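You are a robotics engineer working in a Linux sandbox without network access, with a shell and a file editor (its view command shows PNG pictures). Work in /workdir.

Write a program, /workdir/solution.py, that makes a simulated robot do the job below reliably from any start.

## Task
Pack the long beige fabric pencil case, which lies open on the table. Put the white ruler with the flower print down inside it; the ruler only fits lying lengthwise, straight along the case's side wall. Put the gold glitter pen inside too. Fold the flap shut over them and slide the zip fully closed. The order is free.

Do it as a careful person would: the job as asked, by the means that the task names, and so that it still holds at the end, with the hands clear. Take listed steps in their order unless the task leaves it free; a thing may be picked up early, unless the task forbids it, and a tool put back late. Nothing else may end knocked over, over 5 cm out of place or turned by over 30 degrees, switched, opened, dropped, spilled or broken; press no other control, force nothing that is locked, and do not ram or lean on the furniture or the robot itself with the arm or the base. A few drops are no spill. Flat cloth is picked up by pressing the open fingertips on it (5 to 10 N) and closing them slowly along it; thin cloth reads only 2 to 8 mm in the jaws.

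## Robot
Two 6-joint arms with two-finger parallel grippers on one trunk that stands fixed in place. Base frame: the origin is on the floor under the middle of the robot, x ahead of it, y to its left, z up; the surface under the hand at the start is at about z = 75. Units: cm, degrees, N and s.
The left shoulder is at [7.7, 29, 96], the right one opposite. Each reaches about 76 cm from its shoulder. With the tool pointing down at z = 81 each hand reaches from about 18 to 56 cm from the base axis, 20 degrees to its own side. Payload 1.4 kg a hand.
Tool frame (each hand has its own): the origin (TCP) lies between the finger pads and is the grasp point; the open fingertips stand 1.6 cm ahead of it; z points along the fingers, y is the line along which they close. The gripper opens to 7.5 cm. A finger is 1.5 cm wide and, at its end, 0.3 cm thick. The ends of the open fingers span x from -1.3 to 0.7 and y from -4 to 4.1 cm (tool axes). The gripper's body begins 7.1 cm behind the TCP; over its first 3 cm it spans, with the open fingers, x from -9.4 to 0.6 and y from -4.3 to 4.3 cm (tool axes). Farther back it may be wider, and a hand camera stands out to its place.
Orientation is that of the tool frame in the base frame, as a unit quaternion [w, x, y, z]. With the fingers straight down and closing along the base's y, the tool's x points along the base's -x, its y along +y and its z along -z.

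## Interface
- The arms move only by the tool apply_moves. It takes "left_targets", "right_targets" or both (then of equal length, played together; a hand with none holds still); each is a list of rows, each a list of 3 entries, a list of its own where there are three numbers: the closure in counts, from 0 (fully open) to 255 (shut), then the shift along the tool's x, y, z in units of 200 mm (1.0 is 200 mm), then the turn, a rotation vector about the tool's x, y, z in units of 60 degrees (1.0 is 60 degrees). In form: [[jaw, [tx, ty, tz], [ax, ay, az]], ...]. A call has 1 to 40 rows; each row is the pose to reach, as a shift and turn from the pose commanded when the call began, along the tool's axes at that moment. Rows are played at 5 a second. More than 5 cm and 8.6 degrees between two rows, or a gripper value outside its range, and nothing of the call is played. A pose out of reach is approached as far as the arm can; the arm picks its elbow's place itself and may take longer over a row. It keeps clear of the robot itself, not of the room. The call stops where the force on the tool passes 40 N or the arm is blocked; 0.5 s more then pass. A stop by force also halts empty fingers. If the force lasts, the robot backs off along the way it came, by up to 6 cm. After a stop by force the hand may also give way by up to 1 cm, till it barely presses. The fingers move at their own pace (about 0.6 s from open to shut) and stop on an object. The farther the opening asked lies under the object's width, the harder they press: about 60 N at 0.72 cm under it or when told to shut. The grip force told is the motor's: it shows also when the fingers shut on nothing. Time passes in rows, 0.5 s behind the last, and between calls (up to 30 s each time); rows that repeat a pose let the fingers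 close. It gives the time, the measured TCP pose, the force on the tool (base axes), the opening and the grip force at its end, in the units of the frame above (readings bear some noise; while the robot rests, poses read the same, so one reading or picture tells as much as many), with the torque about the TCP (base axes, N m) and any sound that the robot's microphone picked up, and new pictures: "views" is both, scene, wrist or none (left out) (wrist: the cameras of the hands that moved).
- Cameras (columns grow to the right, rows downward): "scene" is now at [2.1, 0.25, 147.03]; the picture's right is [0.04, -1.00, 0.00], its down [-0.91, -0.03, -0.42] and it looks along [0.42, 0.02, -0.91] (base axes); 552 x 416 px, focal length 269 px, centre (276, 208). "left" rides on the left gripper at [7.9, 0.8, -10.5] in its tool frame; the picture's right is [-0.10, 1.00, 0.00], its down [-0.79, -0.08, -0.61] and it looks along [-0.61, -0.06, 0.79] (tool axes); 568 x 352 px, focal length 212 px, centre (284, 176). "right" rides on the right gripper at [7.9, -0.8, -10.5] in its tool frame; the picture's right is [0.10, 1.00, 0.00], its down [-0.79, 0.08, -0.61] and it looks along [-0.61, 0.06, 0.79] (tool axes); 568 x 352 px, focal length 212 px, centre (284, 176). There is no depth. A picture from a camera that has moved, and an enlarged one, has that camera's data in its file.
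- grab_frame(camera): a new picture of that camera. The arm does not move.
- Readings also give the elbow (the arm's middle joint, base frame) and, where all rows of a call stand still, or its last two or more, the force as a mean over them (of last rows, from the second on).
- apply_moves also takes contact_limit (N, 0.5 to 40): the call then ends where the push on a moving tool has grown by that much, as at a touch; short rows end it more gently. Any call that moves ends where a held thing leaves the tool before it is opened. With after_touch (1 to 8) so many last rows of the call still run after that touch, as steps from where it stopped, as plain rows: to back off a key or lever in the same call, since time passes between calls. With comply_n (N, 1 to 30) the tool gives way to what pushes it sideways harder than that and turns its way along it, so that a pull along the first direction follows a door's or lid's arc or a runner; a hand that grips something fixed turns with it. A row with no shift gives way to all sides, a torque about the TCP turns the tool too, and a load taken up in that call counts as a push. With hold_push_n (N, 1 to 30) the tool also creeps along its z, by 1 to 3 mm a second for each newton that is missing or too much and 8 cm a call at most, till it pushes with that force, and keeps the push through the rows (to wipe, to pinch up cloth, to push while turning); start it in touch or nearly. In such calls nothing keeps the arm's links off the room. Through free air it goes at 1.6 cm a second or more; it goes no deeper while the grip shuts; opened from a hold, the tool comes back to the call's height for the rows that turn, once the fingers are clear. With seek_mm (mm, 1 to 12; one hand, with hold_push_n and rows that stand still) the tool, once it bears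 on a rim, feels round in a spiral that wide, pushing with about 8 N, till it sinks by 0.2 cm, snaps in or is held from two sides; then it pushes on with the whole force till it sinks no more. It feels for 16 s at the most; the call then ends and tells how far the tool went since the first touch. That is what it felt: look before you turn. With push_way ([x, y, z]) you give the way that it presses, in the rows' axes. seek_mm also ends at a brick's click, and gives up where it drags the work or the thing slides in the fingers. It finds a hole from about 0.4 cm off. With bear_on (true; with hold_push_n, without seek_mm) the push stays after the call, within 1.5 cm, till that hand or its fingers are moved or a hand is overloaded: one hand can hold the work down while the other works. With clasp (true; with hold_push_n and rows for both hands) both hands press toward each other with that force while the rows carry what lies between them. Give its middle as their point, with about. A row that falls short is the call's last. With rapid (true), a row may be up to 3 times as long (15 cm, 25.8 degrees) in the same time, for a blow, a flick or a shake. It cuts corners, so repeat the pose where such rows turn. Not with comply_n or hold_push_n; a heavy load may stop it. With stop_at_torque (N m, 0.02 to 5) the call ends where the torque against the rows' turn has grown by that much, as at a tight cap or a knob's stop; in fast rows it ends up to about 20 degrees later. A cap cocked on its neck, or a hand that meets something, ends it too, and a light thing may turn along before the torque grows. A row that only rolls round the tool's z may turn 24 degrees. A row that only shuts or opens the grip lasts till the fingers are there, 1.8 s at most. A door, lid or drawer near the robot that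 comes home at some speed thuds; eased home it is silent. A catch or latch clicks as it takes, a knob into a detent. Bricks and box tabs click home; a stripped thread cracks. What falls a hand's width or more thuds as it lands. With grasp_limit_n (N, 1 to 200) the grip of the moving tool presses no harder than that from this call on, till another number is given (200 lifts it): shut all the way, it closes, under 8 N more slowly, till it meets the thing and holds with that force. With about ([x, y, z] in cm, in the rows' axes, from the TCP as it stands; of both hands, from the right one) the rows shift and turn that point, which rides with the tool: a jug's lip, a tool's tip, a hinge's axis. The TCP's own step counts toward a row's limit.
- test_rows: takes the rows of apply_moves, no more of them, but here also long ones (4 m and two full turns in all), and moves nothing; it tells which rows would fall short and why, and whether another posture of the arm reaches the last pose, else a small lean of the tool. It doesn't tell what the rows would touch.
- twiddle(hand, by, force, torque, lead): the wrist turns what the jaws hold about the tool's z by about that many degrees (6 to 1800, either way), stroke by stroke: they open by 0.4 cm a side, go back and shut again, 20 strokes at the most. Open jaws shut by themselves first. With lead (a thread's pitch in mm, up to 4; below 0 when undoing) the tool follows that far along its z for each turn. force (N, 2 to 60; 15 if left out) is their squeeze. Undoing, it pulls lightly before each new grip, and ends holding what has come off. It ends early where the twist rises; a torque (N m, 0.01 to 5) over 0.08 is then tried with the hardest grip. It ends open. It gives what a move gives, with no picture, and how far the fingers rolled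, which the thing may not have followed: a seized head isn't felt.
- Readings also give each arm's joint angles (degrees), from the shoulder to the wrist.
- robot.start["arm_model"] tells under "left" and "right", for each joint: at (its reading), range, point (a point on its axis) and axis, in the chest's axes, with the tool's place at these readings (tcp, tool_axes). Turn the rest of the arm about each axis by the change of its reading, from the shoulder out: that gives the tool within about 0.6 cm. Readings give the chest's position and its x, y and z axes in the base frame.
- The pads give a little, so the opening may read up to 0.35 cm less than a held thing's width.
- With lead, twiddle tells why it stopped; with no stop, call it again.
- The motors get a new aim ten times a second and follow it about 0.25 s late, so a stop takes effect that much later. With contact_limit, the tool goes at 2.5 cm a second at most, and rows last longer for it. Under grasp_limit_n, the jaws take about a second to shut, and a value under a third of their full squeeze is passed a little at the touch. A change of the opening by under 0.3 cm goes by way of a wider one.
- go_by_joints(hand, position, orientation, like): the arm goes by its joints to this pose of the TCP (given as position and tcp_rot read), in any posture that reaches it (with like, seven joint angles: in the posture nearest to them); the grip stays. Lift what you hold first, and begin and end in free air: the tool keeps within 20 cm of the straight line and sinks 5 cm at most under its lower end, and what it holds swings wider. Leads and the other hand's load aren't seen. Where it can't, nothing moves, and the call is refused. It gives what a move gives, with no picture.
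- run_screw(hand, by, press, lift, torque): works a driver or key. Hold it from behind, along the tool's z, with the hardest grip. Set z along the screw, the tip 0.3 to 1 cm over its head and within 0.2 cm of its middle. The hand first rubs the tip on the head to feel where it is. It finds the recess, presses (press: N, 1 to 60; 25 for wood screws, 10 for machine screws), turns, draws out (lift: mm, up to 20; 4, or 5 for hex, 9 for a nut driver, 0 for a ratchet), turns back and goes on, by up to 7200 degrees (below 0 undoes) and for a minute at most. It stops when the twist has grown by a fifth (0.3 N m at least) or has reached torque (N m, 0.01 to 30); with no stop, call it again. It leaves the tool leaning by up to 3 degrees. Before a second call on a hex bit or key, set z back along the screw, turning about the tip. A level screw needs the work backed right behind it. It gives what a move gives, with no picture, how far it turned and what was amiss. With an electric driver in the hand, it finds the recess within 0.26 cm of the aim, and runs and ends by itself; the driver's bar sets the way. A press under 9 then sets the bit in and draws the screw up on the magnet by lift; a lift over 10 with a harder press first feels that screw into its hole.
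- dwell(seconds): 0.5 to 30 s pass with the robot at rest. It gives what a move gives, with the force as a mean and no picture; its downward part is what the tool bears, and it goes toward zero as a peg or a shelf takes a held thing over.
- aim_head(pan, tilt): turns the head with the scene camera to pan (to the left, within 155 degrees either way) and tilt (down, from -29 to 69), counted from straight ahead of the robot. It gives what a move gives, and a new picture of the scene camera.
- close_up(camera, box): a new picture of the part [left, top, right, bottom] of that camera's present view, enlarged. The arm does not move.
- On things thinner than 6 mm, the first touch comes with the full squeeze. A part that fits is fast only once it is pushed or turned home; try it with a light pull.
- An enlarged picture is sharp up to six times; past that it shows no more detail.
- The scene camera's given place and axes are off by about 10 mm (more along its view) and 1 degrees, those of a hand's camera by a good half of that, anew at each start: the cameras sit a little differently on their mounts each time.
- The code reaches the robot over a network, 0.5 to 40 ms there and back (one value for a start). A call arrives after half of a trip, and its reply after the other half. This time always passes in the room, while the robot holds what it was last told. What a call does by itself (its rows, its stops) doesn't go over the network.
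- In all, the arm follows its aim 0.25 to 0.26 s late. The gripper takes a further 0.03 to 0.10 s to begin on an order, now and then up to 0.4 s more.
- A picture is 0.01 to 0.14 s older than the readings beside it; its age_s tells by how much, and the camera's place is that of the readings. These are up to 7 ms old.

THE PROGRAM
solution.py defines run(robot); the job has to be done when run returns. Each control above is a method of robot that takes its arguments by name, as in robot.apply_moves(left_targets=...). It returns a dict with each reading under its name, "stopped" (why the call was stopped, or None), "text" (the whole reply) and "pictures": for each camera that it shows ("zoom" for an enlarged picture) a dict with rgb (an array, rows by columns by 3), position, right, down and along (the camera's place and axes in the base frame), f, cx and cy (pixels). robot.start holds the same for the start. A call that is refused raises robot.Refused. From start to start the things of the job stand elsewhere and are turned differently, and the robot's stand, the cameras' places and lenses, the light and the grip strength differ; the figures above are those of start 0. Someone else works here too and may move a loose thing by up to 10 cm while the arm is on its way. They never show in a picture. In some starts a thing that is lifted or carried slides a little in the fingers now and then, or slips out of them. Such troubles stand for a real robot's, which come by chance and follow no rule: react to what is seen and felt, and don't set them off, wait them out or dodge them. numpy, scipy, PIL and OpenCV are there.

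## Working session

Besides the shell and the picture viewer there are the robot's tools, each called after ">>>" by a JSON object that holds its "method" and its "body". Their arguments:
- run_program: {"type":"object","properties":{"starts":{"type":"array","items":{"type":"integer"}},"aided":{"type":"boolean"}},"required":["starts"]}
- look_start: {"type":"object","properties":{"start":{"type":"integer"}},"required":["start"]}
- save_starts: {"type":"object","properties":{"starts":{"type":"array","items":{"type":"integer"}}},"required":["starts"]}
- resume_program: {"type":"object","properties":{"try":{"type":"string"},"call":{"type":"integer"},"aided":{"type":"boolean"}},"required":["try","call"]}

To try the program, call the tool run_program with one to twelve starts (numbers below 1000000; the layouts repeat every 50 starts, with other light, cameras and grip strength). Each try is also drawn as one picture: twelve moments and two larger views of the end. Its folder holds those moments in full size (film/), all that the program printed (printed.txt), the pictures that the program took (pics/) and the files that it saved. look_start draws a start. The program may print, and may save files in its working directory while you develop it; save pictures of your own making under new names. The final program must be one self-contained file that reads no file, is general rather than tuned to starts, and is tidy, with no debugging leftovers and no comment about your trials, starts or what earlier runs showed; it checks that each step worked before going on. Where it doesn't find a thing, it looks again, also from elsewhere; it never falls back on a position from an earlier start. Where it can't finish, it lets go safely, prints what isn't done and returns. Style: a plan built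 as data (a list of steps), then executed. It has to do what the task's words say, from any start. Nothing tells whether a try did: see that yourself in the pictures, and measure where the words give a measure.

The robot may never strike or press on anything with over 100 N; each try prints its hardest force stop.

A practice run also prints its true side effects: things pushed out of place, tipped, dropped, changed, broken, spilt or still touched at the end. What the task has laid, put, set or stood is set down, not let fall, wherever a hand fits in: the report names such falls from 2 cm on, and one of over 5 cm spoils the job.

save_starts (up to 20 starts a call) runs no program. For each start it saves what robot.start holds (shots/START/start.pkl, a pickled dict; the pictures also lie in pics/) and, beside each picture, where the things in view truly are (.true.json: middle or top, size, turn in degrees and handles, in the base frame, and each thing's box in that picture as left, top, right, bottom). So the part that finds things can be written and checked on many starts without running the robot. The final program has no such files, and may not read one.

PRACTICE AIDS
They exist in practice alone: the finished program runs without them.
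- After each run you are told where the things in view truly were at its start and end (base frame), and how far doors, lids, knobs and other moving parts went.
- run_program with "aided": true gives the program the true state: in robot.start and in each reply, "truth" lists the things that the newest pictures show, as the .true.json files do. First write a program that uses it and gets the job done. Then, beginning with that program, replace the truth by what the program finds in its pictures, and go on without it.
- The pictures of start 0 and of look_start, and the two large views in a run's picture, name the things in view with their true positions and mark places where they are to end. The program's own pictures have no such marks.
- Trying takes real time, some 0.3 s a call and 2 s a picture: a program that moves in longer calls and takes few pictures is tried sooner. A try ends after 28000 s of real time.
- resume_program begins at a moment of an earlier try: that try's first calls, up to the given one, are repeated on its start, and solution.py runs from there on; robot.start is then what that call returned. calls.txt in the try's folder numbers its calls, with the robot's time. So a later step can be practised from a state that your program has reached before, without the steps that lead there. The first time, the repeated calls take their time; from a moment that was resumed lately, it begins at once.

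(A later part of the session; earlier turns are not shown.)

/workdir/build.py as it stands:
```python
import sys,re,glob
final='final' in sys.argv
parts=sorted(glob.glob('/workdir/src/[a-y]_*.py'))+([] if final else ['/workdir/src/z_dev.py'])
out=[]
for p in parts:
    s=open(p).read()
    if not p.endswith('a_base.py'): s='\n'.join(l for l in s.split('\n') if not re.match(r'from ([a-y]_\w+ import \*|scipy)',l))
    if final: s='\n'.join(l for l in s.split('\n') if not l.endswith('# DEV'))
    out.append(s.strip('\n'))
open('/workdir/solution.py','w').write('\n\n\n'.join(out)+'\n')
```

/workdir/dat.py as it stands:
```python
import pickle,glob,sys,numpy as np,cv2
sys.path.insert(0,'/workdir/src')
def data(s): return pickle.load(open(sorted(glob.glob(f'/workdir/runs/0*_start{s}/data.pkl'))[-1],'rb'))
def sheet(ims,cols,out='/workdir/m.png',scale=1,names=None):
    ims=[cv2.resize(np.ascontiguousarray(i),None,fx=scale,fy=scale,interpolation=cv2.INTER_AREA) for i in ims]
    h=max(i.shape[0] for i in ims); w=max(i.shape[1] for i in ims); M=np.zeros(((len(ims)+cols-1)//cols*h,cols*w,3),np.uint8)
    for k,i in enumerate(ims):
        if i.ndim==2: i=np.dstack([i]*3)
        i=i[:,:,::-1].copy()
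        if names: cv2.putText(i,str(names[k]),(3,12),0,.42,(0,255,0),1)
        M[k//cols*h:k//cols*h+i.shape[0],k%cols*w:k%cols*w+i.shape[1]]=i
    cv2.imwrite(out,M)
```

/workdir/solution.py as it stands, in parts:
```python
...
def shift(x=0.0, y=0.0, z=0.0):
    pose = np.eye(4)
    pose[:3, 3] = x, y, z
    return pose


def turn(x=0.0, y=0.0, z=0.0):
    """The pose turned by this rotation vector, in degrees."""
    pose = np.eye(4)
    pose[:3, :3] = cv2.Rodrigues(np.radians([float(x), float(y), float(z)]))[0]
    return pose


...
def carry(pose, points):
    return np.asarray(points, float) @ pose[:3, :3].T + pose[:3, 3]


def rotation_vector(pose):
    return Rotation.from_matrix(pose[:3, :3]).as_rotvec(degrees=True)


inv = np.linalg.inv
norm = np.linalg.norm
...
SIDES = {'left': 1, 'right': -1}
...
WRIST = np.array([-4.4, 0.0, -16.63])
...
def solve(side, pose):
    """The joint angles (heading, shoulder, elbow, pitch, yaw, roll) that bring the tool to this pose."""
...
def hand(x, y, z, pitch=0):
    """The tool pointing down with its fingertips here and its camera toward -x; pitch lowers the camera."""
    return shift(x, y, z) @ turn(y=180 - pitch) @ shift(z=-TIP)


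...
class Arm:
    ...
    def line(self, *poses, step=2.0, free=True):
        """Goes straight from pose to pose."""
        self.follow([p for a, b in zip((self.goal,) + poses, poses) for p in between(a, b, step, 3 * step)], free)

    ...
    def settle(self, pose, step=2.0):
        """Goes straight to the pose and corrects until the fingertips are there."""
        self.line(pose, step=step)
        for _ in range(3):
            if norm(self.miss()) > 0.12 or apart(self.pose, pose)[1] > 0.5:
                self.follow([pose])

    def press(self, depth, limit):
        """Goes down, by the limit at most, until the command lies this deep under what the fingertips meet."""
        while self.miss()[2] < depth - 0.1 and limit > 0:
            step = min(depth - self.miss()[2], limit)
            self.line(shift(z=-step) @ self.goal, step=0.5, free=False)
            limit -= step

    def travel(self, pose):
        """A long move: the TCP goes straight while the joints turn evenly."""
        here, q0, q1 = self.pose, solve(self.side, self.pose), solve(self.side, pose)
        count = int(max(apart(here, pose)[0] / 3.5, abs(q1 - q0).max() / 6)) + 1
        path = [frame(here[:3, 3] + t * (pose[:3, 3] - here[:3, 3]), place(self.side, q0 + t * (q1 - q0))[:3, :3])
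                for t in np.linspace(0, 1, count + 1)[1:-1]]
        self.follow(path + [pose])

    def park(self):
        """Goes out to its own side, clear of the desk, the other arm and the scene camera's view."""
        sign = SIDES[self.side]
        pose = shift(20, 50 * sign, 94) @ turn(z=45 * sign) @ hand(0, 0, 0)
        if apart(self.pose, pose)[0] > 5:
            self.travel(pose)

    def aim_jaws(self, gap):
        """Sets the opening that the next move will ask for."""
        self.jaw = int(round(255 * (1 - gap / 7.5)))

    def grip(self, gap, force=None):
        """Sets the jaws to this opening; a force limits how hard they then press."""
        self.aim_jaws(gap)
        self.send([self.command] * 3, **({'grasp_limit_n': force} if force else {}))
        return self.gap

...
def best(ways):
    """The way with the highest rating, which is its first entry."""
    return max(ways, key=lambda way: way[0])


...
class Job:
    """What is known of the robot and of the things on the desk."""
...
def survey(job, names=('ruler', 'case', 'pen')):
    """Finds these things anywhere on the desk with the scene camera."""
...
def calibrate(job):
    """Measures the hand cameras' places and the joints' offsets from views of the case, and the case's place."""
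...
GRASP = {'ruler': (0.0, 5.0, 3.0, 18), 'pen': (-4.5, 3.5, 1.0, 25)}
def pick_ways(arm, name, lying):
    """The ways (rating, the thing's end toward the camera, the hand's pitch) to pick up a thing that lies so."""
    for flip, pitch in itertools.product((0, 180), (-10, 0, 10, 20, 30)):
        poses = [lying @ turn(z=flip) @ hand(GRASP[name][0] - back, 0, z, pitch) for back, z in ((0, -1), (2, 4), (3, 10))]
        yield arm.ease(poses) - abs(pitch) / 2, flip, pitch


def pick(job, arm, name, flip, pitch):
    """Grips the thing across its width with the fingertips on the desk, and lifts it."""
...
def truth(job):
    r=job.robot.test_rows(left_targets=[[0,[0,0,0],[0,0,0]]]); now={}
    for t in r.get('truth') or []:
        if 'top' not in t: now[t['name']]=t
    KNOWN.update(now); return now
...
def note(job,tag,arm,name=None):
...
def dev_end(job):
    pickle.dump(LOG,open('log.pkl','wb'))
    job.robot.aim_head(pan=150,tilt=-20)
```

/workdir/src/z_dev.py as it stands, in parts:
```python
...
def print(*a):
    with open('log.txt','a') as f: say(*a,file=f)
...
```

```bash
cd /workdir; for s in 101 102 104 105 108 109 110 112; do echo == $s; grep -E "plan|load|gripped|lifted|met |taken|over|let go|>>" runs/020_start$s/log.txt | sed -e 's/| case.*//' -e 's/miss \[[^]]*\]//' -e 's/ruler in case\|pen in case//' -e 's/  */ /g' -e 's/flap.*//'| cut -c1-120; done
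```

```text
== 101
ruler plan 40 left (0, 0) -18 0 15
 [90s] gripped l gap 3.00 | [-7.91 17.8 0.1 ] z[0. 0.2] yaw 9 tilt 0 err(tool) [ 0.29 -0.52 -0.31] 
 [93s] lifted l gap 3.00 | [-8.03 17.88 9.8 ] z[9.7 9.9] yaw 9 tilt 0 err(tool) [ 0.32 -0.39 -0.22] 
 load l q 0.91 change [-0.15 -0.02 0.04] [-0. 0.17 0.11] err [-0.17 -0.34 -0.06]
 [97s] met l gap 3.00 | [-2.62 2.79 14.2 ] z[13.1 15.4] yaw 10 tilt 45 err(tool) [ 0.28 -0.43 0.22] 
 [108s] taken r gap 0.14 | [-2.62 2.79 14.3 ] z[13.1 15.5] yaw 10 tilt 45 err(tool) [ 0.25 -0.02 -0.66] 
 load r q 0.89 change [ 0.01 -0.18 0.16] [ 0.02 -0.5 0.02] err [-0.42 -0.4 -0.17]
 [120s] over r gap 0.14 | [ 0.37 -2.68 7.7 ] z[ 4.9 10.5] yaw -29 tilt 72 err(tool) [ 0.2 -0.49 -0.33] 
 [131s] let go r gap 7.48 | [-0.2 -1.15 1.6 ] z[0.3 3. ] yaw 0 tilt 55 
pen plan 40 right (180, 0) -20 0
 [147s] gripped r gap 0.99 | [-2.72 -9.92 0.6 ] z[0. 1.2] yaw 6 tilt 0 err(tool) [ 1.24 -0.37 -0.54] 
 [150s] lifted r gap 0.99 | [-2.74 -9.82 10.5 ] z[ 9.9 11.1] yaw 5 tilt 0 err(tool) [ 1.33 -0.45 -0.48] 
 [156s] over r gap 0.99 | [-1.19 -2.44 6.7 ] z[4.7 8.6] yaw 3 tilt 23 err(tool) [ 1.28 -0.32 -0.72] 
 [162s] let go r gap 7.52 | [-0.97 1.45 0.8 ] z[0.3 1.4] yaw 0 tilt 93 
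== 102
ruler plan 40 left (0, 0) -18 0 15
 [92s] gripped l gap 3.02 | [12.62 12.94 0.1 ] z[0. 0.2] yaw 32 tilt 0 err(tool) [ 0.29 -0.87 -0.38] 
 [95s] lifted l gap 3.02 | [12.81 12.82 10.1 ] z[10. 10.3] yaw 32 tilt 1 err(tool) [ 0.34 -0.73 -0.37] 
 load l q 0.90 change [0.03 0.01 0.05] [ 0. -1.14 -0.27] err [ 0.4 -0.16 0.1 ]
 [101s] met l gap 3.02 | [-7.92 -3.88 14.1 ] z[12.8 15.4] yaw -59 tilt 44 err(tool) [-0.26 -0.11 0.03] 
 [113s] taken r gap 0.09 | [-7.92 -3.88 14.1 ] z[12.8 15.3] yaw -59 tilt 45 err(tool) [-0.22 0.09 -0.06] 
 load r q 0.88 change [-0.2 0.08 0.2 ] [ 0. -0.49 0.11] err [ 0.39 -0.2 -0.11]
 [129s] over r gap 0.09 | [ 0.28 -2.49 7.9 ] z[ 5.3 10.6] yaw -28 tilt 73 err(tool) [-0.22 -0.68 -0.03] 
 [140s] let go r gap 7.55 | [-0.06 -0.5 0.4 ] z[0.3 0.5] yaw 0 tilt 0 
pen plan 28 left (180, 10) 0 0
 [161s] gripped l gap 0.96 | [-23.94 -1.93 0.6 ] z[0. 1.2] yaw 57 tilt 0 err(tool) [ 0.9 0.41 -0.06] 
 [164s] lifted l gap 0.96 | [-23.6 -1.73 10.1 ] z[ 9.3 10.8] yaw 57 tilt 1 err(tool) [ 1. 0.43 -0.02] 
 [171s] over l gap 0.96 | [-1.32 -1.11 6.6 ] z[4.3 8.9] yaw 0 tilt 14 err(tool) [ 1.01 -0.58 -0.17] 
 [178s] let go l gap 7.49 | [-1.55 -1.12 1.1 ] z[0.5 1.7] yaw -1 tilt 0 
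== 104
ruler plan 40 left (180, 0) -18 0 15
 [87s] gripped l gap 3.02 | [13.51 30.19 0.1 ] z[0. 0.2] yaw -56 tilt 0 err(tool) [ 0.3 -0.62 -0.36] 
 [90s] lifted l gap 3.02 | [13.44 30.26 10.1 ] z[10. 10.3] yaw -56 tilt 0 err(tool) [ 0.41 -0.75 -0.23] 
 load l q 0.94 change [ 0.15 -0.01 0.07] [-0.01 1.02 -0.01] err [-1.26 -0.75 -0.31]
 [96s] met l gap 3.02 | [ 6.86 8.27 14.4 ] z[13.2 15.5] yaw -45 tilt 45 err(tool) [ 1.37 -0.86 0.24] 
 [109s] taken r gap 0.12 | [ 6.79 8.2 14.3 ] z[13. 15.5] yaw -45 tilt 46 err(tool) [ 1.16 -0.47 -1.23] 
 load r q 0.88 change [-0.03 0.01 -0. ] [-0.02 0.09 0.13] err [-1.41 -0.89 -0.47]
 [122s] over r gap 0.12 | [ 0.49 -2.47 8.2 ] z[ 5.5 11. ] yaw -27 tilt 72 err(tool) [ 1.38 0.7 -0.94] 
 [133s] let go r gap 7.51 | [-0.07 -1.06 1.6 ] z[0.3 2.9] yaw 0 tilt 53 
pen plan 27 right (180, 10) 0 0
 [151s] gripped r gap 0.99 | [-15.98 -8.06 0.6 ] z[0. 1.3] yaw 79 tilt 0 err(tool) [ 1.05 -1.8 -0.45] 
 [154s] lifted r gap 0.99 | [-16.05 -7.99 10.7 ] z[10.1 11.3] yaw 79 tilt 0 err(tool) [ 1.1 -1.73 -0.49] 
 [160s] over r gap 0.99 | [-0.78 -0.92 6.8 ] z[4.8 8.8] yaw 0 tilt 12 err(tool) [ 2.23 0.82 -0.22] 
 [167s] let go r gap 7.44 | [-0.78 1.38 0.8 ] z[0.3 1.4] yaw -1 tilt 90 
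== 105
ruler plan 32 left (0, 0) 10 180 15
 [88s] gripped l gap 3.01 | [19.09 -9.39 0.1 ] z[0. 0.2] yaw 77 tilt 0 err(tool) [-1.02 -2.38 -0.3 ] 
 [91s] lifted l gap 3.00 | [18.82 -9.28 10.1 ] z[ 9.9 10.2] yaw 78 tilt 1 err(tool) [-0.92 -2.12 -0.08] 
 load l q 0.98 change [-0.01 -0. 0.06] [-0. -0.4 -0.11] err [ 1.86 -0.67 -0.1 ]
 [96s] met l gap 3.00 | [ 2.61 0.24 14.4 ] z[13.3 15.6] yaw 23 tilt 46 err(tool) [-1.77 -0.79 0.28] 
 [105s] taken r gap 0.15 | [ 2.61 0.24 14.4 ] z[13.2 15.7] yaw 23 tilt 46 err(tool) [-1.8 -0.42 -0.24] 
 load r q 0.87 change [0.1 0.01 0.07] [ 0.01 -0.06 -0.01] err [ 1.58 -0.64 -0.43]
 [119s] over r gap 0.15 | [-0.2 -0.3 8.2] z[ 5.3 11.2] yaw -47 tilt 80 err(tool) [-1.56 -0.04 0.41] 
 [130s] let go r gap 7.50 | [0.2 0.3 0.4] z[0.3 0.5] yaw 0 tilt 0 
pen plan 35 left (180, 10) -20 180
== 108
ruler plan 37 left (180, 0) -10 180 15
 [82s] gripped l gap 3.02 | [-29.68 9.97 0.1 ] z[0. 0.2] yaw -90 tilt 0 err(tool) [-0.72 -0.59 -0.41] 
 [85s] lifted l gap 3.02 | [-29.65 9.77 9.7 ] z[9.5 9.8] yaw -90 tilt 0 err(tool) [-0.7 -0.71 -0.29] 
 load l q 0.94 change [ 0.03 -0.03 0.1 ] [0. 1.32 0.14] err [ 0.11 -0.53 -0.01]
 [90s] met l gap 3.02 | [-11.01 7.24 14.4 ] z[13.1 15.7] yaw -83 tilt 45 err(tool) [-0.06 -0.45 0.11] 
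 [100s] taken r gap 0.10 | [-11.01 7.24 14.4 ] z[13.2 15.6] yaw -83 tilt 45 err(tool) [-0.15 -0.1 -0.44] 
 load r q 0.81 change [0.11 0.09 0.13] [-0.01 -0.09 0.26] err [-0.09 -0.56 -0.22]
 [115s] over r gap 0.10 | [-0.37 -1.67 8.4 ] z[ 5.5 11.3] yaw 44 tilt 100 err(tool) [ 0.09 -0.06 -0.44] 
 [125s] let go r gap 7.49 | [ 0.17 -1.19 1.7 ] z[0.3 3. ] yaw 0 tilt 122 
pen plan 40 right (0, 0) -20 180
 [143s] gripped r gap 0.98 | [17.6 1.26 0.6 ] z[0. 1.2] yaw -2 tilt 0 err(tool) [ 0.92 -0.15 -0.39] 
 [146s] lifted r gap 0.98 | [17.58 1.36 11.1 ] z[10.4 11.7] yaw -2 tilt 1 err(tool) [ 1.08 0.02 -0.44] 
 [152s] over r gap 0.98 | [ 0.84 -2.41 7.1 ] z[5.1 9. ] yaw -4 tilt 23 err(tool) [ 0.96 -0.02 -0.44] 
 [158s] let go r gap 7.48 | [1.01 1.45 0.9 ] z[0.3 1.4] yaw 0 tilt 94 
== 109
ruler plan 27 right (0, 10) 10 180 15
 [89s] gripped r gap 3.01 | [-7.02 6.29 0.1 ] z[0. 0.2] yaw 0 tilt 0 err(tool) [ 0.53 1.38 -0.24] 
 [92s] lifted r gap 3.01 | [-7.01 6.19 9.6 ] z[9.4 9.7] yaw 0 tilt 0 err(tool) [ 0.43 1.44 -0.17] 
 load r q 0.99 change [-0.03 0.03 -0. ] [ 0.01 0.28 -0.05] err [-1.67 -0.11 0.2 ]
 [97s] met r gap 3.01 | [-4.76 9.19 14.2 ] z[12.7 15.6] yaw -82 tilt 45 err(tool) [ 1.61 -0.09 -0.53] 
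 [105s] taken l gap 0.11 | [-4.76 9.19 14.1 ] z[12.8 15.4] yaw -82 tilt 45 err(tool) [ 1.77 -0.15 -0.39] 
 load l q 0.98 change [-0.3 0.08 -0.16] [0.05 0.86 0.05] err [-1.41 -0.17 0.29]
 [118s] over l gap 0.11 | [-0.19 -0.12 7.7 ] z[ 4.7 10.8] yaw -47 tilt 101 err(tool) [-0.28 -1.25 0.06] 
 [129s] let go l gap 7.52 | [0.35 0.54 0.4 ] z[0.3 0.5] yaw 0 tilt 180 
pen plan 6 right (180, 30) 10 0
 [150s] gripped r gap 0.97 | [-36.09 9.48 0.6 ] z[0. 1.3] yaw 13 tilt 1 err(tool) [ 0.68 -1.82 -0.39] 
 [153s] lifted r gap 0.97 | [-35.93 8.89 10.5 ] z[ 9.9 11.2] yaw 12 tilt 2 err(tool) [ 0.72 -1.71 -0.35] 
 [163s] over r gap 0.97 | [-0.91 0.01 6.5 ] z[4.4 8.5] yaw -2 tilt 15 err(tool) [ 0.95 1.52 -0.93] 
 [170s] let go r gap 7.51 | [-1.02 -1.54 1. ] z[0.2 1.7] yaw 0 tilt 26 
== 110
ruler plan 40 left (180, 0) -18 180 15
 [89s] gripped l gap 3.04 | [-10.66 -29.89 0.1 ] z[0. 0.2] yaw -60 tilt 0 err(tool) [-0.05 0.72 -0.37] 
 [92s] lifted l gap 3.03 | [-10.85 -30.01 10.2 ] z[10. 10.3] yaw -60 tilt 1 err(tool) [ 0.07 0.66 -0.43] 
 load l q 0.85 change [ 0.13 -0.04 0.04] [0.03 3.52 0.59] err [0.91 0.58 1.24]
 [96s] met l gap 3.03 | [-8.67 -7.08 14.6 ] z[13.2 15.9] yaw -27 tilt 45 err(tool) [-1.11 0.49 -1.16] 
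 >> stopped in row 3 (left hand): the held thing left the tool; the commanded pose is now the measured one []
 [106s] taken r gap 0.13 | [-8.51 -6.83 14.3 ] z[13.1 15.6] yaw -28 tilt 46 err(tool) [-0.99 0.92 0.69] 
 load r q 0.82 change [ 0.2 -0.08 0.02] [ 0.02 0.06 -0.07] err [0.93 0.5 0.9 ]
 [119s] over r gap 0.14 | [-0.31 -2.76 8.2 ] z[ 5.5 10.8] yaw 25 tilt 110 err(tool) [-1.64 0.12 0.09] 
 [130s] let go r gap 7.47 | [ 0.2 -1.19 1.7 ] z[0.3 3. ] yaw 0 tilt 122 
pen plan 37 right (180, 0) -10 180
 >> None ["right hand out of reach, approached as far as the arm can: row 1 (row 1: the arm would meet the robot's body;
== 112
ruler plan 40 left (0, 0) -18 180 15
 [83s] gripped l gap 3.04 | [-19.92 -11.15 0.1 ] z[0. 0.2] yaw -27 tilt 0 err(tool) [-0.39 -0.92 -0.47] 
 [86s] lifted l gap 3.04 | [-19.71 -11.49 10. ] z[ 9.8 10.1] yaw -27 tilt 0 err(tool) [-0.28 -0.86 -0.43] 
 load l q 0.93 change [-0.23 -0.01 0.05] [-0. -0.02 -0. ] err [ 0.5 -0.41 0.05]
 [91s] met l gap 3.04 | [ 0.95 4.13 14.5 ] z[13.3 15.7] yaw -57 tilt 45 err(tool) [-0.43 -0.45 0.07] 
 [103s] taken r gap 0.14 | [ 0.95 4.13 14.5 ] z[13.3 15.7] yaw -57 tilt 46 err(tool) [-0.42 -0.09 -0.3 ] 
 load r q 0.96 change [0.03 0.04 0.02] [-0.02 -0.1 0.08] err [ 0.29 -0.44 -0.12]
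 [118s] over r gap 0.11 | [-0.33 -2.68 8.1 ] z[ 5.5 10.6] yaw 22 tilt 109 err(tool) [-0.08 -0.43 -0.26] 
 [128s] let go r gap 7.47 | [ 0.18 -0.48 0.4 ] z[0.3 0.5] yaw 0 tilt 180 
pen plan 40 left (180, 0) -20 0
 [149s] gripped l gap 0.97 | [14.82 -6.54 0.6 ] z[0. 1.3] yaw 31 tilt 0 err(tool) [ 0.93 0.48 -0.17] 
 [152s] lifted l gap 0.97 | [14.6 -6.56 10.4 ] z[ 9.7 11.1] yaw 30 tilt 0 err(tool) [ 0.88 0.39 -0.1 ] 
 [158s] over l gap 0.97 | [-0.98 -2.02 6.9 ] z[5. 8.8] yaw 3 tilt 22 err(tool) [ 0.85 0.61 -0.16] 
 [165s] let go l gap 7.52 | [-1.35 -1.47 1.1 ] z[0.3 1.9] yaw 0 tilt 45 
```

```bash
cd /workdir; grep -hE "straddle|squeezed|pressed" runs/020_start1{01,02,04,08,09,12}/log.txt | cut -c1-140; ls runs/020_start101; python - <<'E'
from dat import *
ims=[];nm=[]
for s in (101,108,102):
    for f in sorted(glob.glob(f'runs/020_start{s}/v*.jpg'))[2:]:
        if 'pen' in f: continue
        ims.append(cv2.imread(f)[:300,84:484,::-1]); nm.append(f'{s} '+f.split('/')[-1])
print(len(ims)); sheet(ims[:20],5,names=nm,scale=.9)
E
```

```text
  [175s] straddle r gap 7.52 miss [-0.03 -0.02  0.38] | case [ 0.18 -0.3   0.05] -0 t0 flap 110.0 zip 16.0
  [180s] squeezed r gap 4.72 miss [0.05 0.07 0.03] | case [ 0.19 -0.39  0.05] -0 t0 flap 35.5 zip 16.0
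  [191s] pressed r gap 0.00 miss [0.33 0.25 0.64] | case [ 0.19 -0.39  0.05] -0 t0 flap 35.6 zip 16.0
  [190s] straddle l gap 7.49 miss [0.08 0.01 0.11] | case [ 0.32 -0.53  0.06] 1 t0 flap 110.0 zip 16.0
  [195s] squeezed l gap 4.70 miss [-0.23  0.14 -0.36] | case [ 0.36 -0.39  0.06] 0 t0 flap 11.8 zip 16.0
  [206s] pressed l gap 0.02 miss [-0.09  0.05  0.47] | case [ 0.36 -0.39  0.06] 0 t0 flap -0.0 zip 16.0
  [180s] straddle r gap 7.44 miss [ 0.07 -0.1   0.15] | case [-1.52  0.62 -0.03] -1 t0 flap 110.0 zip 16.0
  [185s] squeezed r gap 4.72 miss [-0.15 -0.03 -0.15] | case [-1.52  0.77 -0.03] -1 t0 flap 25.6 zip 16.0
  [198s] pressed r gap 0.02 miss [0.03 0.06 0.57] | case [-1.52  0.77 -0.03] -1 t0 flap -0.0 zip 16.0
  [171s] straddle r gap 7.48 miss [-0.05  0.03  0.03] | case [0.24 0.08 0.02] -1 t0 flap 110.0 zip 16.0
  [176s] squeezed r gap 4.68 miss [ 0.07  0.06 -0.04] | case [0.24 0.08 0.02] -1 t0 flap 18.1 zip 16.0
  [189s] pressed r gap 0.00 miss [-0.13 -0.04  0.36] | case [0.24 0.08 0.02] -1 t0 flap -0.0 zip 16.0
  [184s] straddle l gap 7.52 miss [ 0.03 -0.07  0.05] | case [-0.48  1.04 -0.08] 0 t0 flap 110.0 zip 16.0
  [190s] squeezed l gap 4.68 miss [-0.14  0.2  -0.31] | case [-0.51  1.23 -0.08] 0 t0 flap 29.5 zip 16.0
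  [202s] pressed l gap 0.01 miss [ 0.03 -0.07  0.7 ] | case [-0.51  1.23 -0.08] 0 t0 flap -0.0 zip 16.0
  [184s] straddle l gap 7.52 miss [ 0.11 -0.18  0.12] | case [0.02 0.49 0.11] 1 t0 flap 110.0 zip 16.0
  [189s] squeezed l gap 4.71 miss [ 0.12 -0.09 -0.04] | case [0.05 0.63 0.11] 1 t0 flap 8.8 zip 16.0
  [201s] pressed l gap 0.00 miss [ 0.06 -0.17  0.53] | case [0.   0.71 0.11] 1 t0 flap -0.0 zip 16.0
calls.txt
film
film.png
log.pkl
log.txt
pics
printed.txt
solution.py
v00_ruler.jpg
v01_ruler.jpg
v02_load.jpg
v03_load.jpg
v04_case.jpg
v05_case.jpg
v06_pen.jpg
v07_pen.jpg
v08_case.jpg
v09_case.jpg
v10_case.jpg
v11_case.jpg
v12_case.jpg
v13_case.jpg
30
```

View /workdir/m.png

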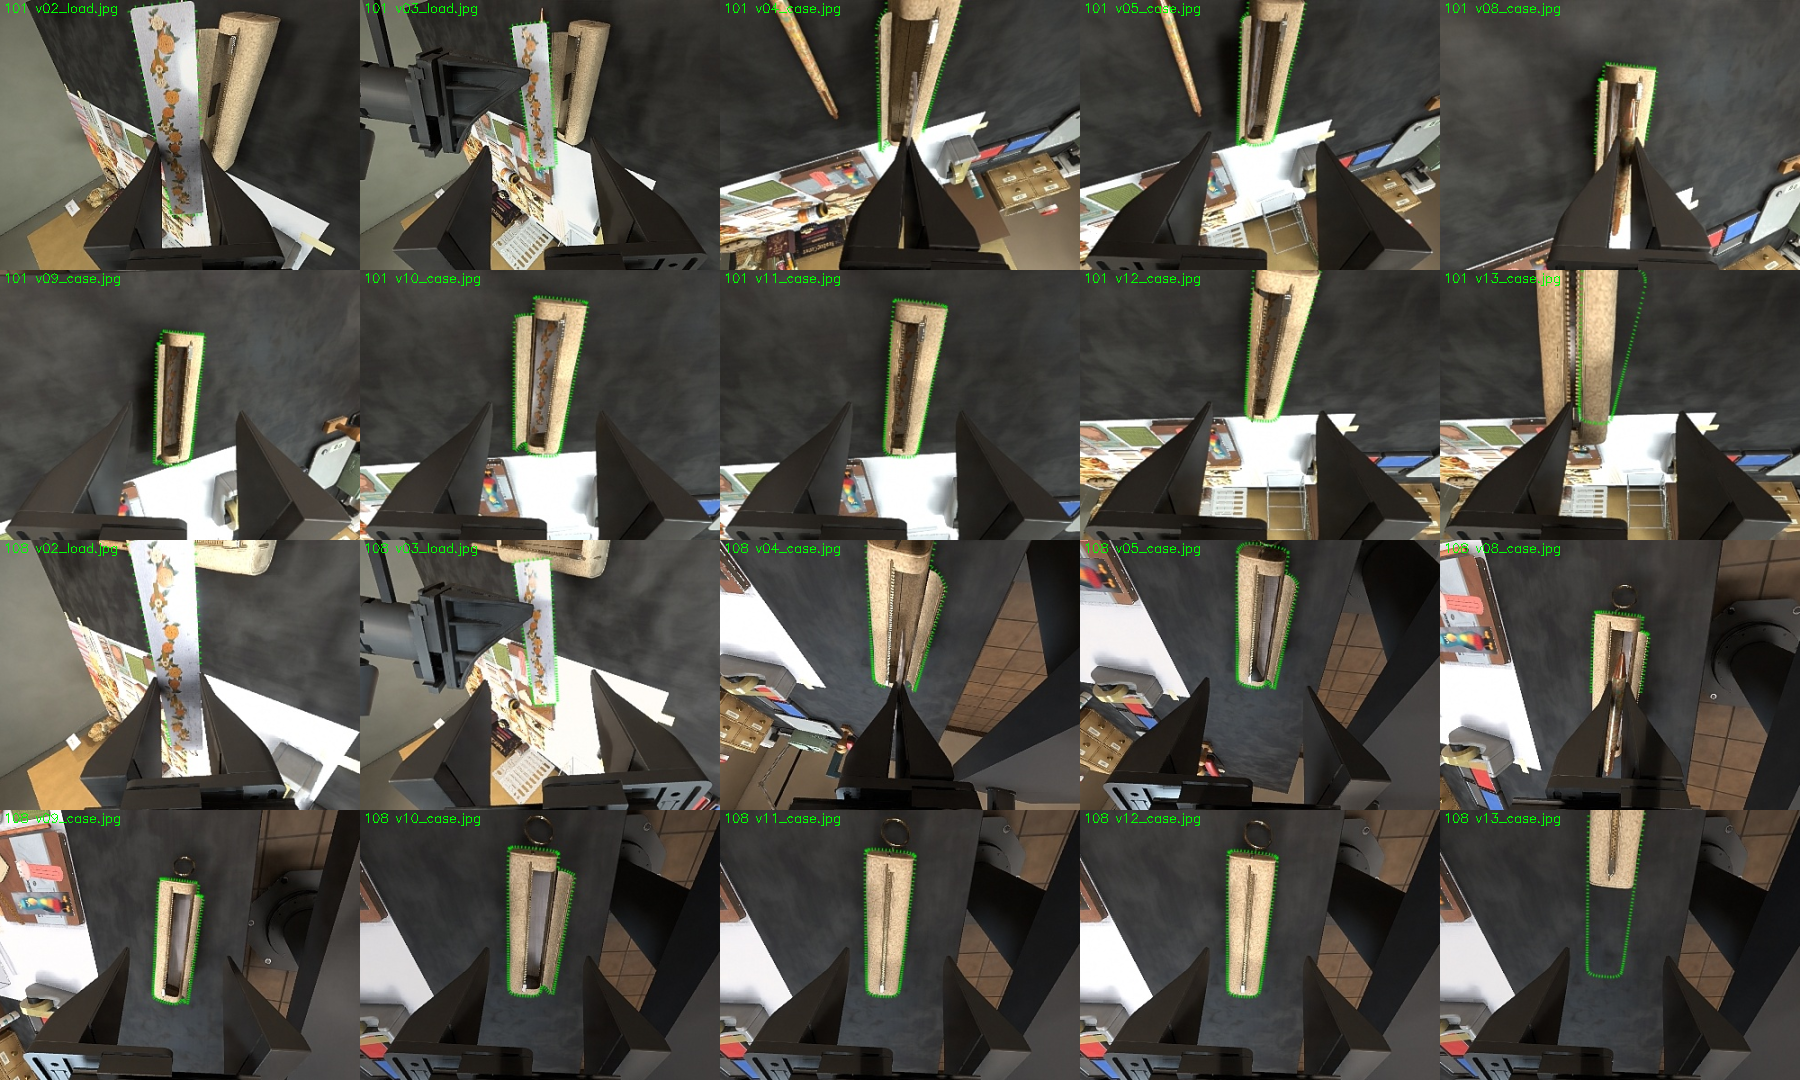

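```bash
cd /workdir; cat > ex9.py <<'E'
def lay(job,arm,spot):
    name=arm.load; arm.travel(shift(z=8)@spot@inv(arm.held)); arm.settle(shift(z=1.2)@spot@inv(arm.held)); arm.press(.4,2.5)
    arm.load=None; arm.grip(GRASP[name][1]); arm.line(shift(z=8)@arm.goal); job.places[name]=spot
def run(robot):
    job=Job(robot)
    for a in job.arms: a.park()
    T=truth(job)
    if not any(abs(t['centre'][1]-5)<.2 for t in T.values() if t['name']=='floral ruler') or True:
        pass
    survey(job)
    if abs(job.places['ruler'][0,3]-28.5)<3:
        rng=np.random.default_rng(0); M=[]; a=job.arms[0]; job.arms[1].park()
        a.travel(hand(33,22,90))
        while len(M)<350:
            G=shift(rng.uniform(20,40),rng.uniform(-15,40),rng.uniform(76,92))@turn(*rng.uniform(-45,45,2))@turn(z=rng.uniform(0,360))@hand(0,0,0)
            q=solve('left',G); w=carry(G,WRIST)
            if q[2]<36 or q[2]>170 or (abs(q[3:])>[85,85,115]).any() or (norm(w[:2])>24 and q[2]<135): continue
            d=inv(a.command)@G
            r=robot.test_rows(left_targets=[[0,(d[:3,3]/20).tolist(),(rotation_vector(d)/60).tolist()]]); M.append((G,q,r['text']))
        pickle.dump(M,open('map.pkl','wb'))
    calibrate(job)
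    for name in ('pen','ruler','ruler','ruler','pen'):
        try:
            r,arm,way=best((w[0],a,w[1:]) for a in job.arms for w in pick_ways(a,name,job.places[name]))
            print('PICK',name,arm.side,way); pick(job,arm,name,*way); spot=job.places[name]; home=arm.goal
            for k in range(2):
                arm.travel(shift(0,6*SIDES[arm.side],0)@home@turn(x=-30*SIDES[arm.side])); note(job,'a',arm); arm.travel(home); note(job,'b',arm)
            lay(job,arm,spot); arm.park()
        except Trouble as t:
            print('TROUBLE',t); note(job,'trouble',arm); arm.load=None; arm.aim_jaws(7.5); arm.line(shift(z=6)@arm.goal); survey(job,[name])
    dev_end(job)
E
python build.py; cat ex9.py >> solution.py
```

```text
(no output)
```

>>> {"method": "run_program", "body": {"starts": [103,106,111], "aided": true}}

```text
start 103: the program ran to its end; ended at 218 s after 164 calls; force stops 0; side effects: none; picture: runs/021_start103/film.png
truly, at the start (base frame, cm): floral ruler middle [43.5, 9.4, 75.1], turned -100.0 degrees; pencil case top [55.0, -5.0, 75.3], turned -90.0 degrees; glitter pen middle [47.1, -6.2, 75.6], turned 67.0 degrees; pencil case flap middle [51.8, -5.0, 78.9], turned to 110.0 degrees (shut 0.0, open 110.0); key ring middle [54.6, -16.1, 76.9], turned to -0.2 degrees (shut -5.0, open 110.0); pencil case middle [55.0, -5.0, 77.0], turned -90.0 degrees
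truly, at the end (base frame, cm): floral ruler middle [43.7, 11.9, 75.1], turned -104.0 degrees; pencil case top [55.0, -5.0, 75.3], turned -90.0 degrees; glitter pen middle [43.3, -12.9, 75.6], turned 67.0 degrees; pencil case flap middle [51.8, -5.0, 78.9], turned to 110.0 degrees (shut 0.0, open 110.0); pencil case zip middle [55.1, 2.6, 79.5], slid to 16.0 (shut 0.0, open 16.0)
truly, parts that move: pencil case flap turns from 0 (shut) to 110 (open) degrees: 110 at the start, 110 to 110 on the way, 110 at the end; key ring turns from -5 (shut) to 110 (open) degrees: -0.2 at the start, -0.2 to -0.2 on the way, -0.2 at the end; pencil case zip slides from 0 (shut) to 160 (open) mm: 160 at the start, 160 to 160 on the way, 160 at the end; pen button slides from 0 (shut) to 4 (open) mm: -0 at the start, -0 to -0 on the way, -0 at the end; letter scale tare button slides from 0 (shut) to 2 (open) mm: -0 at the start, -0 to -0 on the way, -0 at the end; stapler arm turns from 0 (shut) to 9 (open) degrees: -0 at the start, -0 to -0 on the way, -0 at the end

start 106: the program ran to its end; ended at 235 s after 532 calls; force stops 0; side effects: none; picture: runs/021_start106/film.png
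truly, at the start (base frame, cm): floral ruler middle [28.5, 6.6, 75.1], turned -169.0 degrees; pencil case top [38.9, -4.9, 75.3], turned -94.0 degrees; glitter pen middle [46.1, -28.1, 75.6], turned -150.0 degrees; pencil case flap middle [35.7, -4.7, 78.9], turned to 110.0 degrees (shut 0.0, open 110.0); pencil case zip middle [39.5, 2.6, 79.5], slid to 16.0 (shut 0.0, open 16.0); key ring middle [37.7, -15.9, 76.9], turned to -0.2 degrees (shut -5.0, open 110.0); pencil case middle [38.9, -4.9, 77.0], turned -94.0 degrees; zebra bookmark middle [58.3, -17.2, 76.5], turned -90.0 degrees; wrapped craft mat middle [58.1, -28.9, 75.1], turned -91.0 degrees; bird bookmark middle [60.2, -11.6, 76.5], turned -90.0 degrees; wrapped notebook middle [62.4, -15.1, 75.8], turned -90.0 degrees; bear sticky note pack middle [57.6, -38.0, 75.2], turned -90.0 degrees
truly, at the end (base frame, cm): floral ruler middle [29.4, 11.2, 75.1], turned -170.0 degrees; pencil case top [38.9, -4.9, 75.3], turned -94.0 degrees; glitter pen middle [45.2, -28.3, 75.6], turned -151.0 degrees; pencil case flap middle [35.7, -4.7, 78.9], turned to 110.0 degrees (shut 0.0, open 110.0); pencil case zip middle [39.5, 2.6, 79.5], slid to 16.0 (shut 0.0, open 16.0); key ring middle [37.7, -15.9, 76.9], turned to -0.2 degrees (shut -5.0, open 110.0); clear sticky note pack middle [56.7, -58.0, 75.2], turned -90.0 degrees; bear sticky note pack middle [57.6, -38.0, 75.2], turned -90.0 degrees; cat index tab pack middle [59.6, -45.7, 75.2], turned -89.0 degrees
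truly, parts that move: pencil case flap turns from 0 (shut) to 110 (open) degrees: 110 at the start, 110 to 110 on the way, 110 at the end; pencil case zip slides from 0 (shut) to 160 (open) mm: 160 at the start, 160 to 160 on the way, 160 at the end; key ring turns from -5 (shut) to 110 (open) degrees: -0.2 at the start, -0.2 to -0.2 on the way, -0.2 at the end; stapler arm turns from 0 (shut) to 9 (open) degrees: -0 at the start, -0 to -0 on the way, -0 at the end; letter scale tare button slides from 0 (shut) to 2 (open) mm: -0 at the start, -0 to -0 on the way, -0 at the end; pen button slides from 0 (shut) to 4 (open) mm: -0 at the start, -0 to -0 on the way, -0 at the end

start 111: the program crashed; ended at 121 s after 82 calls; force stops 0; side effects: none; picture: runs/021_start111/film.png
truly, at the start (base frame, cm): floral ruler middle [46.4, 5.0, 75.1], turned -56.0 degrees; pencil case top [50.7, -12.4, 75.3], turned 174.0 degrees; glitter pen middle [39.3, -27.2, 75.6], turned -152.0 degrees; pencil case flap middle [51.0, -9.2, 78.9], turned to 110.0 degrees (shut 0.0, open 110.0); key ring middle [39.7, -10.9, 76.9], turned to -0.2 degrees (shut -5.0, open 110.0); pencil case middle [50.7, -12.4, 77.0], turned 174.0 degrees; rubber stamp middle [65.0, 39.0, 78.9], turned -90.0 degrees; stapler arm middle [65.5, 53.8, 79.1], turned to -0.0 degrees (shut 0.0, open 9.0)
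truly, at the end (base frame, cm): floral ruler middle [45.6, 6.8, 75.1], turned -56.0 degrees; pencil case top [50.7, -12.4, 75.3], turned 174.0 degrees; glitter pen middle [39.3, -27.2, 75.6], turned -152.0 degrees; pencil case flap middle [51.0, -9.2, 78.9], turned to 110.0 degrees (shut 0.0, open 110.0); pencil case zip middle [58.2, -13.3, 79.5], slid to 16.0 (shut 0.0, open 16.0); key ring middle [39.7, -10.9, 76.9], turned to -0.2 degrees (shut -5.0, open 110.0); pencil case middle [50.7, -12.4, 77.0], turned 174.0 degrees; tape dispenser middle [76.0, 6.5, 78.6], turned -4.0 degrees; pen button middle [45.8, -23.7, 75.5], slid to -0.0 (shut 0.0, open 0.4); bird bookmark middle [70.2, -16.6, 76.5], turned -90.0 degrees; zebra bookmark middle [68.3, -22.2, 76.5], turned -90.0 degrees; wrapped notebook middle [72.4, -20.1, 75.8], turned -90.0 degrees; ink pad middle [85.0, 16.6, 75.8], turned -90.0 degrees; metal feather bookmark middle [79.6, -17.4, 76.6], turned -90.0 degrees; ink pad middle [85.0, 28.2, 75.8], turned -90.0 degrees
truly, parts that move: pencil case flap turns from 0 (shut) to 110 (open) degrees: 110 at the start, 110 to 110 on the way, 110 at the end; key ring turns from -5 (shut) to 110 (open) degrees: -0.2 at the start, -0.2 to -0.2 on the way, -0.2 at the end; stapler arm turns from 0 (shut) to 9 (open) degrees: -0 at the start, -0 to -0 on the way, -0 at the end; pencil case zip slides from 0 (shut) to 160 (open) mm: 160 at the start, 160 to 160 on the way, 160 at the end; pen button slides from 0 (shut) to 4 (open) mm: -0 at the start, -0 to -0 on the way, -0 at the end
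Traceback (most recent call last):
  File "solution.py", line 953, in run
    arm.travel(shift(0,6*SIDES[arm.side],0)@home@turn(x=-30*SIDES[arm.side])); note(job,'a',arm); arm.travel(home); note(job,'b',arm)
    ~~~~~~~~~~^^^^^^^^^^^^^^^^^^^^^^^^^^^^^^^^^^^^^^^^^^^^^^^^^^^^^^^^^^^^^^^
  File "solution.py", line 458, in travel
    self.follow(path + [pose])
    ~~~~~~~~~~~^^^^^^^^^^^^^^^
  File "solution.py", line 426, in follow
    self.send(commands)
    ~~~~~~~~~^^^^^^^^^^
  File "solution.py", line 414, in send
    raise Trouble(f'the {self.side} arm stopped short: {self.reply["stopped"] or "out of reach"}')
<run_path>.Trouble: the left arm stopped short: out of reach

During handling of the above exception, another exception occurred:

Traceback (most recent call last):
  File "solution.py", line 956, in run
    print('TROUBLE',t); note(job,'trouble',arm); arm.load=None; arm.aim_jaws(7.5); arm.line(shift(z=6)@arm.goal); survey(job,[name])
                                                                                   ~~~~~~~~^^^^^^^^^^^^^^^^^^^^^
  File "solution.py", line 432, in line
    self.follow([p for a, b in zip((self.goal,) + poses, poses) for p in between(a, b, step, 3 * step)], free)
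    ~~~~~~~~~~~^^^^^^^^^^^^^^^^^^^^^^^^^^^^^^^^^^^^^^^^^^^^^^^^^^^^^^^^^^^^^^^^^^^^^^^^^^^^^^^^^^^^^^^^^^^^^^^
  File "solution.py", line 426, in follow
    self.send(commands)
    ~~~~~~~~~^^^^^^^^^^
  File "solution.py", line 414, in send
    raise Trouble(f'the {self.side} arm stopped short: {self.reply["stopped"] or "out of reach"}')
<run_path>.Trouble: the left arm stopped short: out of reach
```

```bash
cd /workdir; for s in 103 106 111; do echo == $s; grep -E "PICK|gripped|lifted|\] [ab] |TROUBLE" runs/021_start$s/log.txt | sed -e 's/| case.*//' -e 's/miss \[[^]]*\]//' -e 's/| [a-z]* in case \[[^]]*\]//' -e 's/  */ /g' -e 's/flap.*//' -e 's/yaw.*tilt/t/' -e 's/err(tool)//'| cut -c1-100; done
```

```text
== 103
PICK pen right (0, 0)
TROUBLE the pen is not where it was
PICK ruler left (180, 0)
 [100s] gripped l gap 2.99 z[0. 0.2] t 0  [-1.05 -0.31 -0.68] 
 [103s] lifted l gap 2.99 z[9.3 9.7] t 1  [-0.92 -0.24 -0.48] 
 [104s] a l gap 2.99 z[ 9.3 11.2] t 30  [-1.05 0.13 -0.53] 
 [106s] b l gap 2.99 z[ 9.7 10. ] t 0  [-0.82 -0.34 -0.55] 
 [108s] a l gap 2.99 z[ 9.5 11.7] t 30  [-1.11 0.08 -0.54] 
 [109s] b l gap 2.99 z[9.6 9.9] t 1  [-0.77 -0.38 -0.54] 
PICK ruler left (0, 0)
 [136s] gripped l gap 3.03 z[0. 0.2] t 0  [-1.02 -0.25 -0.66] 
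 [139s] lifted l gap 3.03 z[9.4 9.7] t 0  [-0.87 -0.19 -0.53] 
TROUBLE the left arm stopped short: stopped in row 4 (left hand): the held thing left the tool; the 
PICK ruler left (180, 0)
 [162s] gripped l gap 3.03 z[0. 0.2] t 0  [-1.1 -0.12 -0.69] 
 [165s] lifted l gap 3.03 z[ 9.9 10.2] t 1  [-0.86 -0.18 -0.5 ] 
 [167s] a l gap 3.03 z[ 9.5 11.5] t 30  [-1.08 0.1 -0.58] 
 [168s] b l gap 3.03 z[ 9.8 10.1] t 1  [-0.78 -0.37 -0.61] 
 [170s] a l gap 3.03 z[ 9.4 11.3] t 30  [-1.06 0.03 -0.63] 
 [172s] b l gap 3.03 z[ 9.8 10.1] t 0  [-0.82 -0.36 -0.63] 
TROUBLE the left arm stopped short: stopped in row 1 (left hand): the held thing left the tool; the 
PICK pen right (0, 0)
 [192s] gripped r gap 0.99 z[0. 1.2] t 0  [-0.64 -0.54 -0.24] 
 [196s] lifted r gap 0.99 z[ 9.6 10.9] t 1  [-0.71 -0.54 -0.06] 
 [197s] a r gap 0.99 z[10. 11.7] t 31  [-0.41 -0.52 -0.06] 
 [199s] b r gap 0.98 z[ 9.8 11.2] t 2  [-0.7 -0.57 -0.23] 
 [201s] a r gap 0.98 z[ 9.9 11.6] t 31  [-0.49 -0.51 -0.07] 
 [203s] b r gap 0.98 z[ 9.6 11.3] t 2  [-0.7 -0.52 0.07] 
== 106
PICK pen right (0, 0)
 [93s] gripped r gap 0.98 z[0. 1.3] t 0  [ 0.69 0.26 -0.56] 
 [96s] lifted r gap 0.98 z[10.1 11.4] t 0  [ 0.77 0.36 -0.5 ] 
 [98s] a r gap 0.98 z[10.4 12. ] t 30  [ 0.76 0.02 -0.6 ] 
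 [99s] b r gap 0.98 z[ 9.3 12.1] t 6  [ 0.71 0.41 -0.14] 
 [101s] a r gap 0.98 z[ 9.2 12.2] t 31  [ 0.77 0.11 -0.22] 
 [102s] b r gap 0.98 z[ 9.1 11.9] t 6  [ 0.75 0.48 -0.09] 
PICK ruler left (180, 0)
 [130s] gripped l gap 3.01 z[0. 0.2] t 0  [ 0.19 -0.17 -0.16] 
 [133s] lifted l gap 3.01 z[ 9.9 10.1] t 0  [ 0.02 -0.36 -0.11] 
 [134s] a l gap 3.01 z[ 9.6 11.5] t 30  [ 0.18 -0.24 -0.37] 
 [136s] b l gap 3.01 z[ 9.9 10.2] t 1  [-0.01 -0.29 -0.16] 
 [137s] a l gap 3.01 z[ 9.5 11.4] t 30  [ 0.18 -0.19 -0.43] 
 [139s] b l gap 3.01 z[ 9.9 10.2] t 1  [ 0.05 -0.3 -0.16] 
PICK ruler left (0, 0)
 [164s] gripped l gap 3.03 z[0. 0.2] t 0  [ 0.18 -0.27 -0.15] 
 [167s] lifted l gap 3.03 z[ 9.9 10.2] t 1  [ 0.23 -0.29 -0.08] 
TROUBLE the left arm stopped short: stopped in row 5 (left hand): the held thing left the tool; the 
PICK ruler left (180, 0)
 [189s] gripped l gap 3.01 z[0. 0.2] t 0  [ 0.05 -0.28 -0.21] 
 [192s] lifted l gap 3.00 z[ 9.9 10.1] t 1  [-0.02 -0.36 -0.13] 
 [194s] a l gap 3.00 z[ 9.5 11.4] t 31  [ 0.15 -0.23 -0.52] 
 [196s] b l gap 3.00 z[ 9.9 10.2] t 1  [-0.06 -0.37 -0.21] 
 [197s] a l gap 3.00 z[ 9.5 11.4] t 31  [ 0.09 -0.3 -0.51] 
 [199s] b l gap 3.00 z[ 9.9 10.1] t 1  [-0.04 -0.37 -0.17] 
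PICK pen right (0, 0)
 [223s] gripped r gap 1.01 z[0. 1.3] t 0  [ 0.52 0.3 -0.54] 
TROUBLE the right arm stopped short: stopped in row 5 (right hand): the held thing left the tool; th
== 111
PICK pen right (0, 0)
 [82s] gripped r gap 0.99 z[0. 1.2] t 0  [ 1.52 0.11 -0.33] 
 [84s] lifted r gap 0.99 z[10.1 11.3] t 0  [ 1.51 0.13 -0.3 ] 
 [86s] a r gap 0.99 z[10.1 11.7] t 30  [ 1.73 -0.04 -0.32] 
 [88s] b r gap 0.99 z[10.1 11.4] t 1  [ 1.48 0.17 -0.34] 
 [89s] a r gap 0.99 z[10.1 11.8] t 30  [ 1.69 0.02 -0.31] 
 [91s] b r gap 0.99 z[10.2 11.4] t 0  [ 1.52 0.14 -0.34] 
PICK ruler left (0, 0)
 [115s] gripped l gap 3.01 z[0. 0.2] t 0  [ 0.2 -0.3 -0.72] 
 [118s] lifted l gap 3.01 z[9.6 9.9] t 0  [ 0.36 -0.2 -0.56] 
TROUBLE the left arm stopped short: out of reach
```

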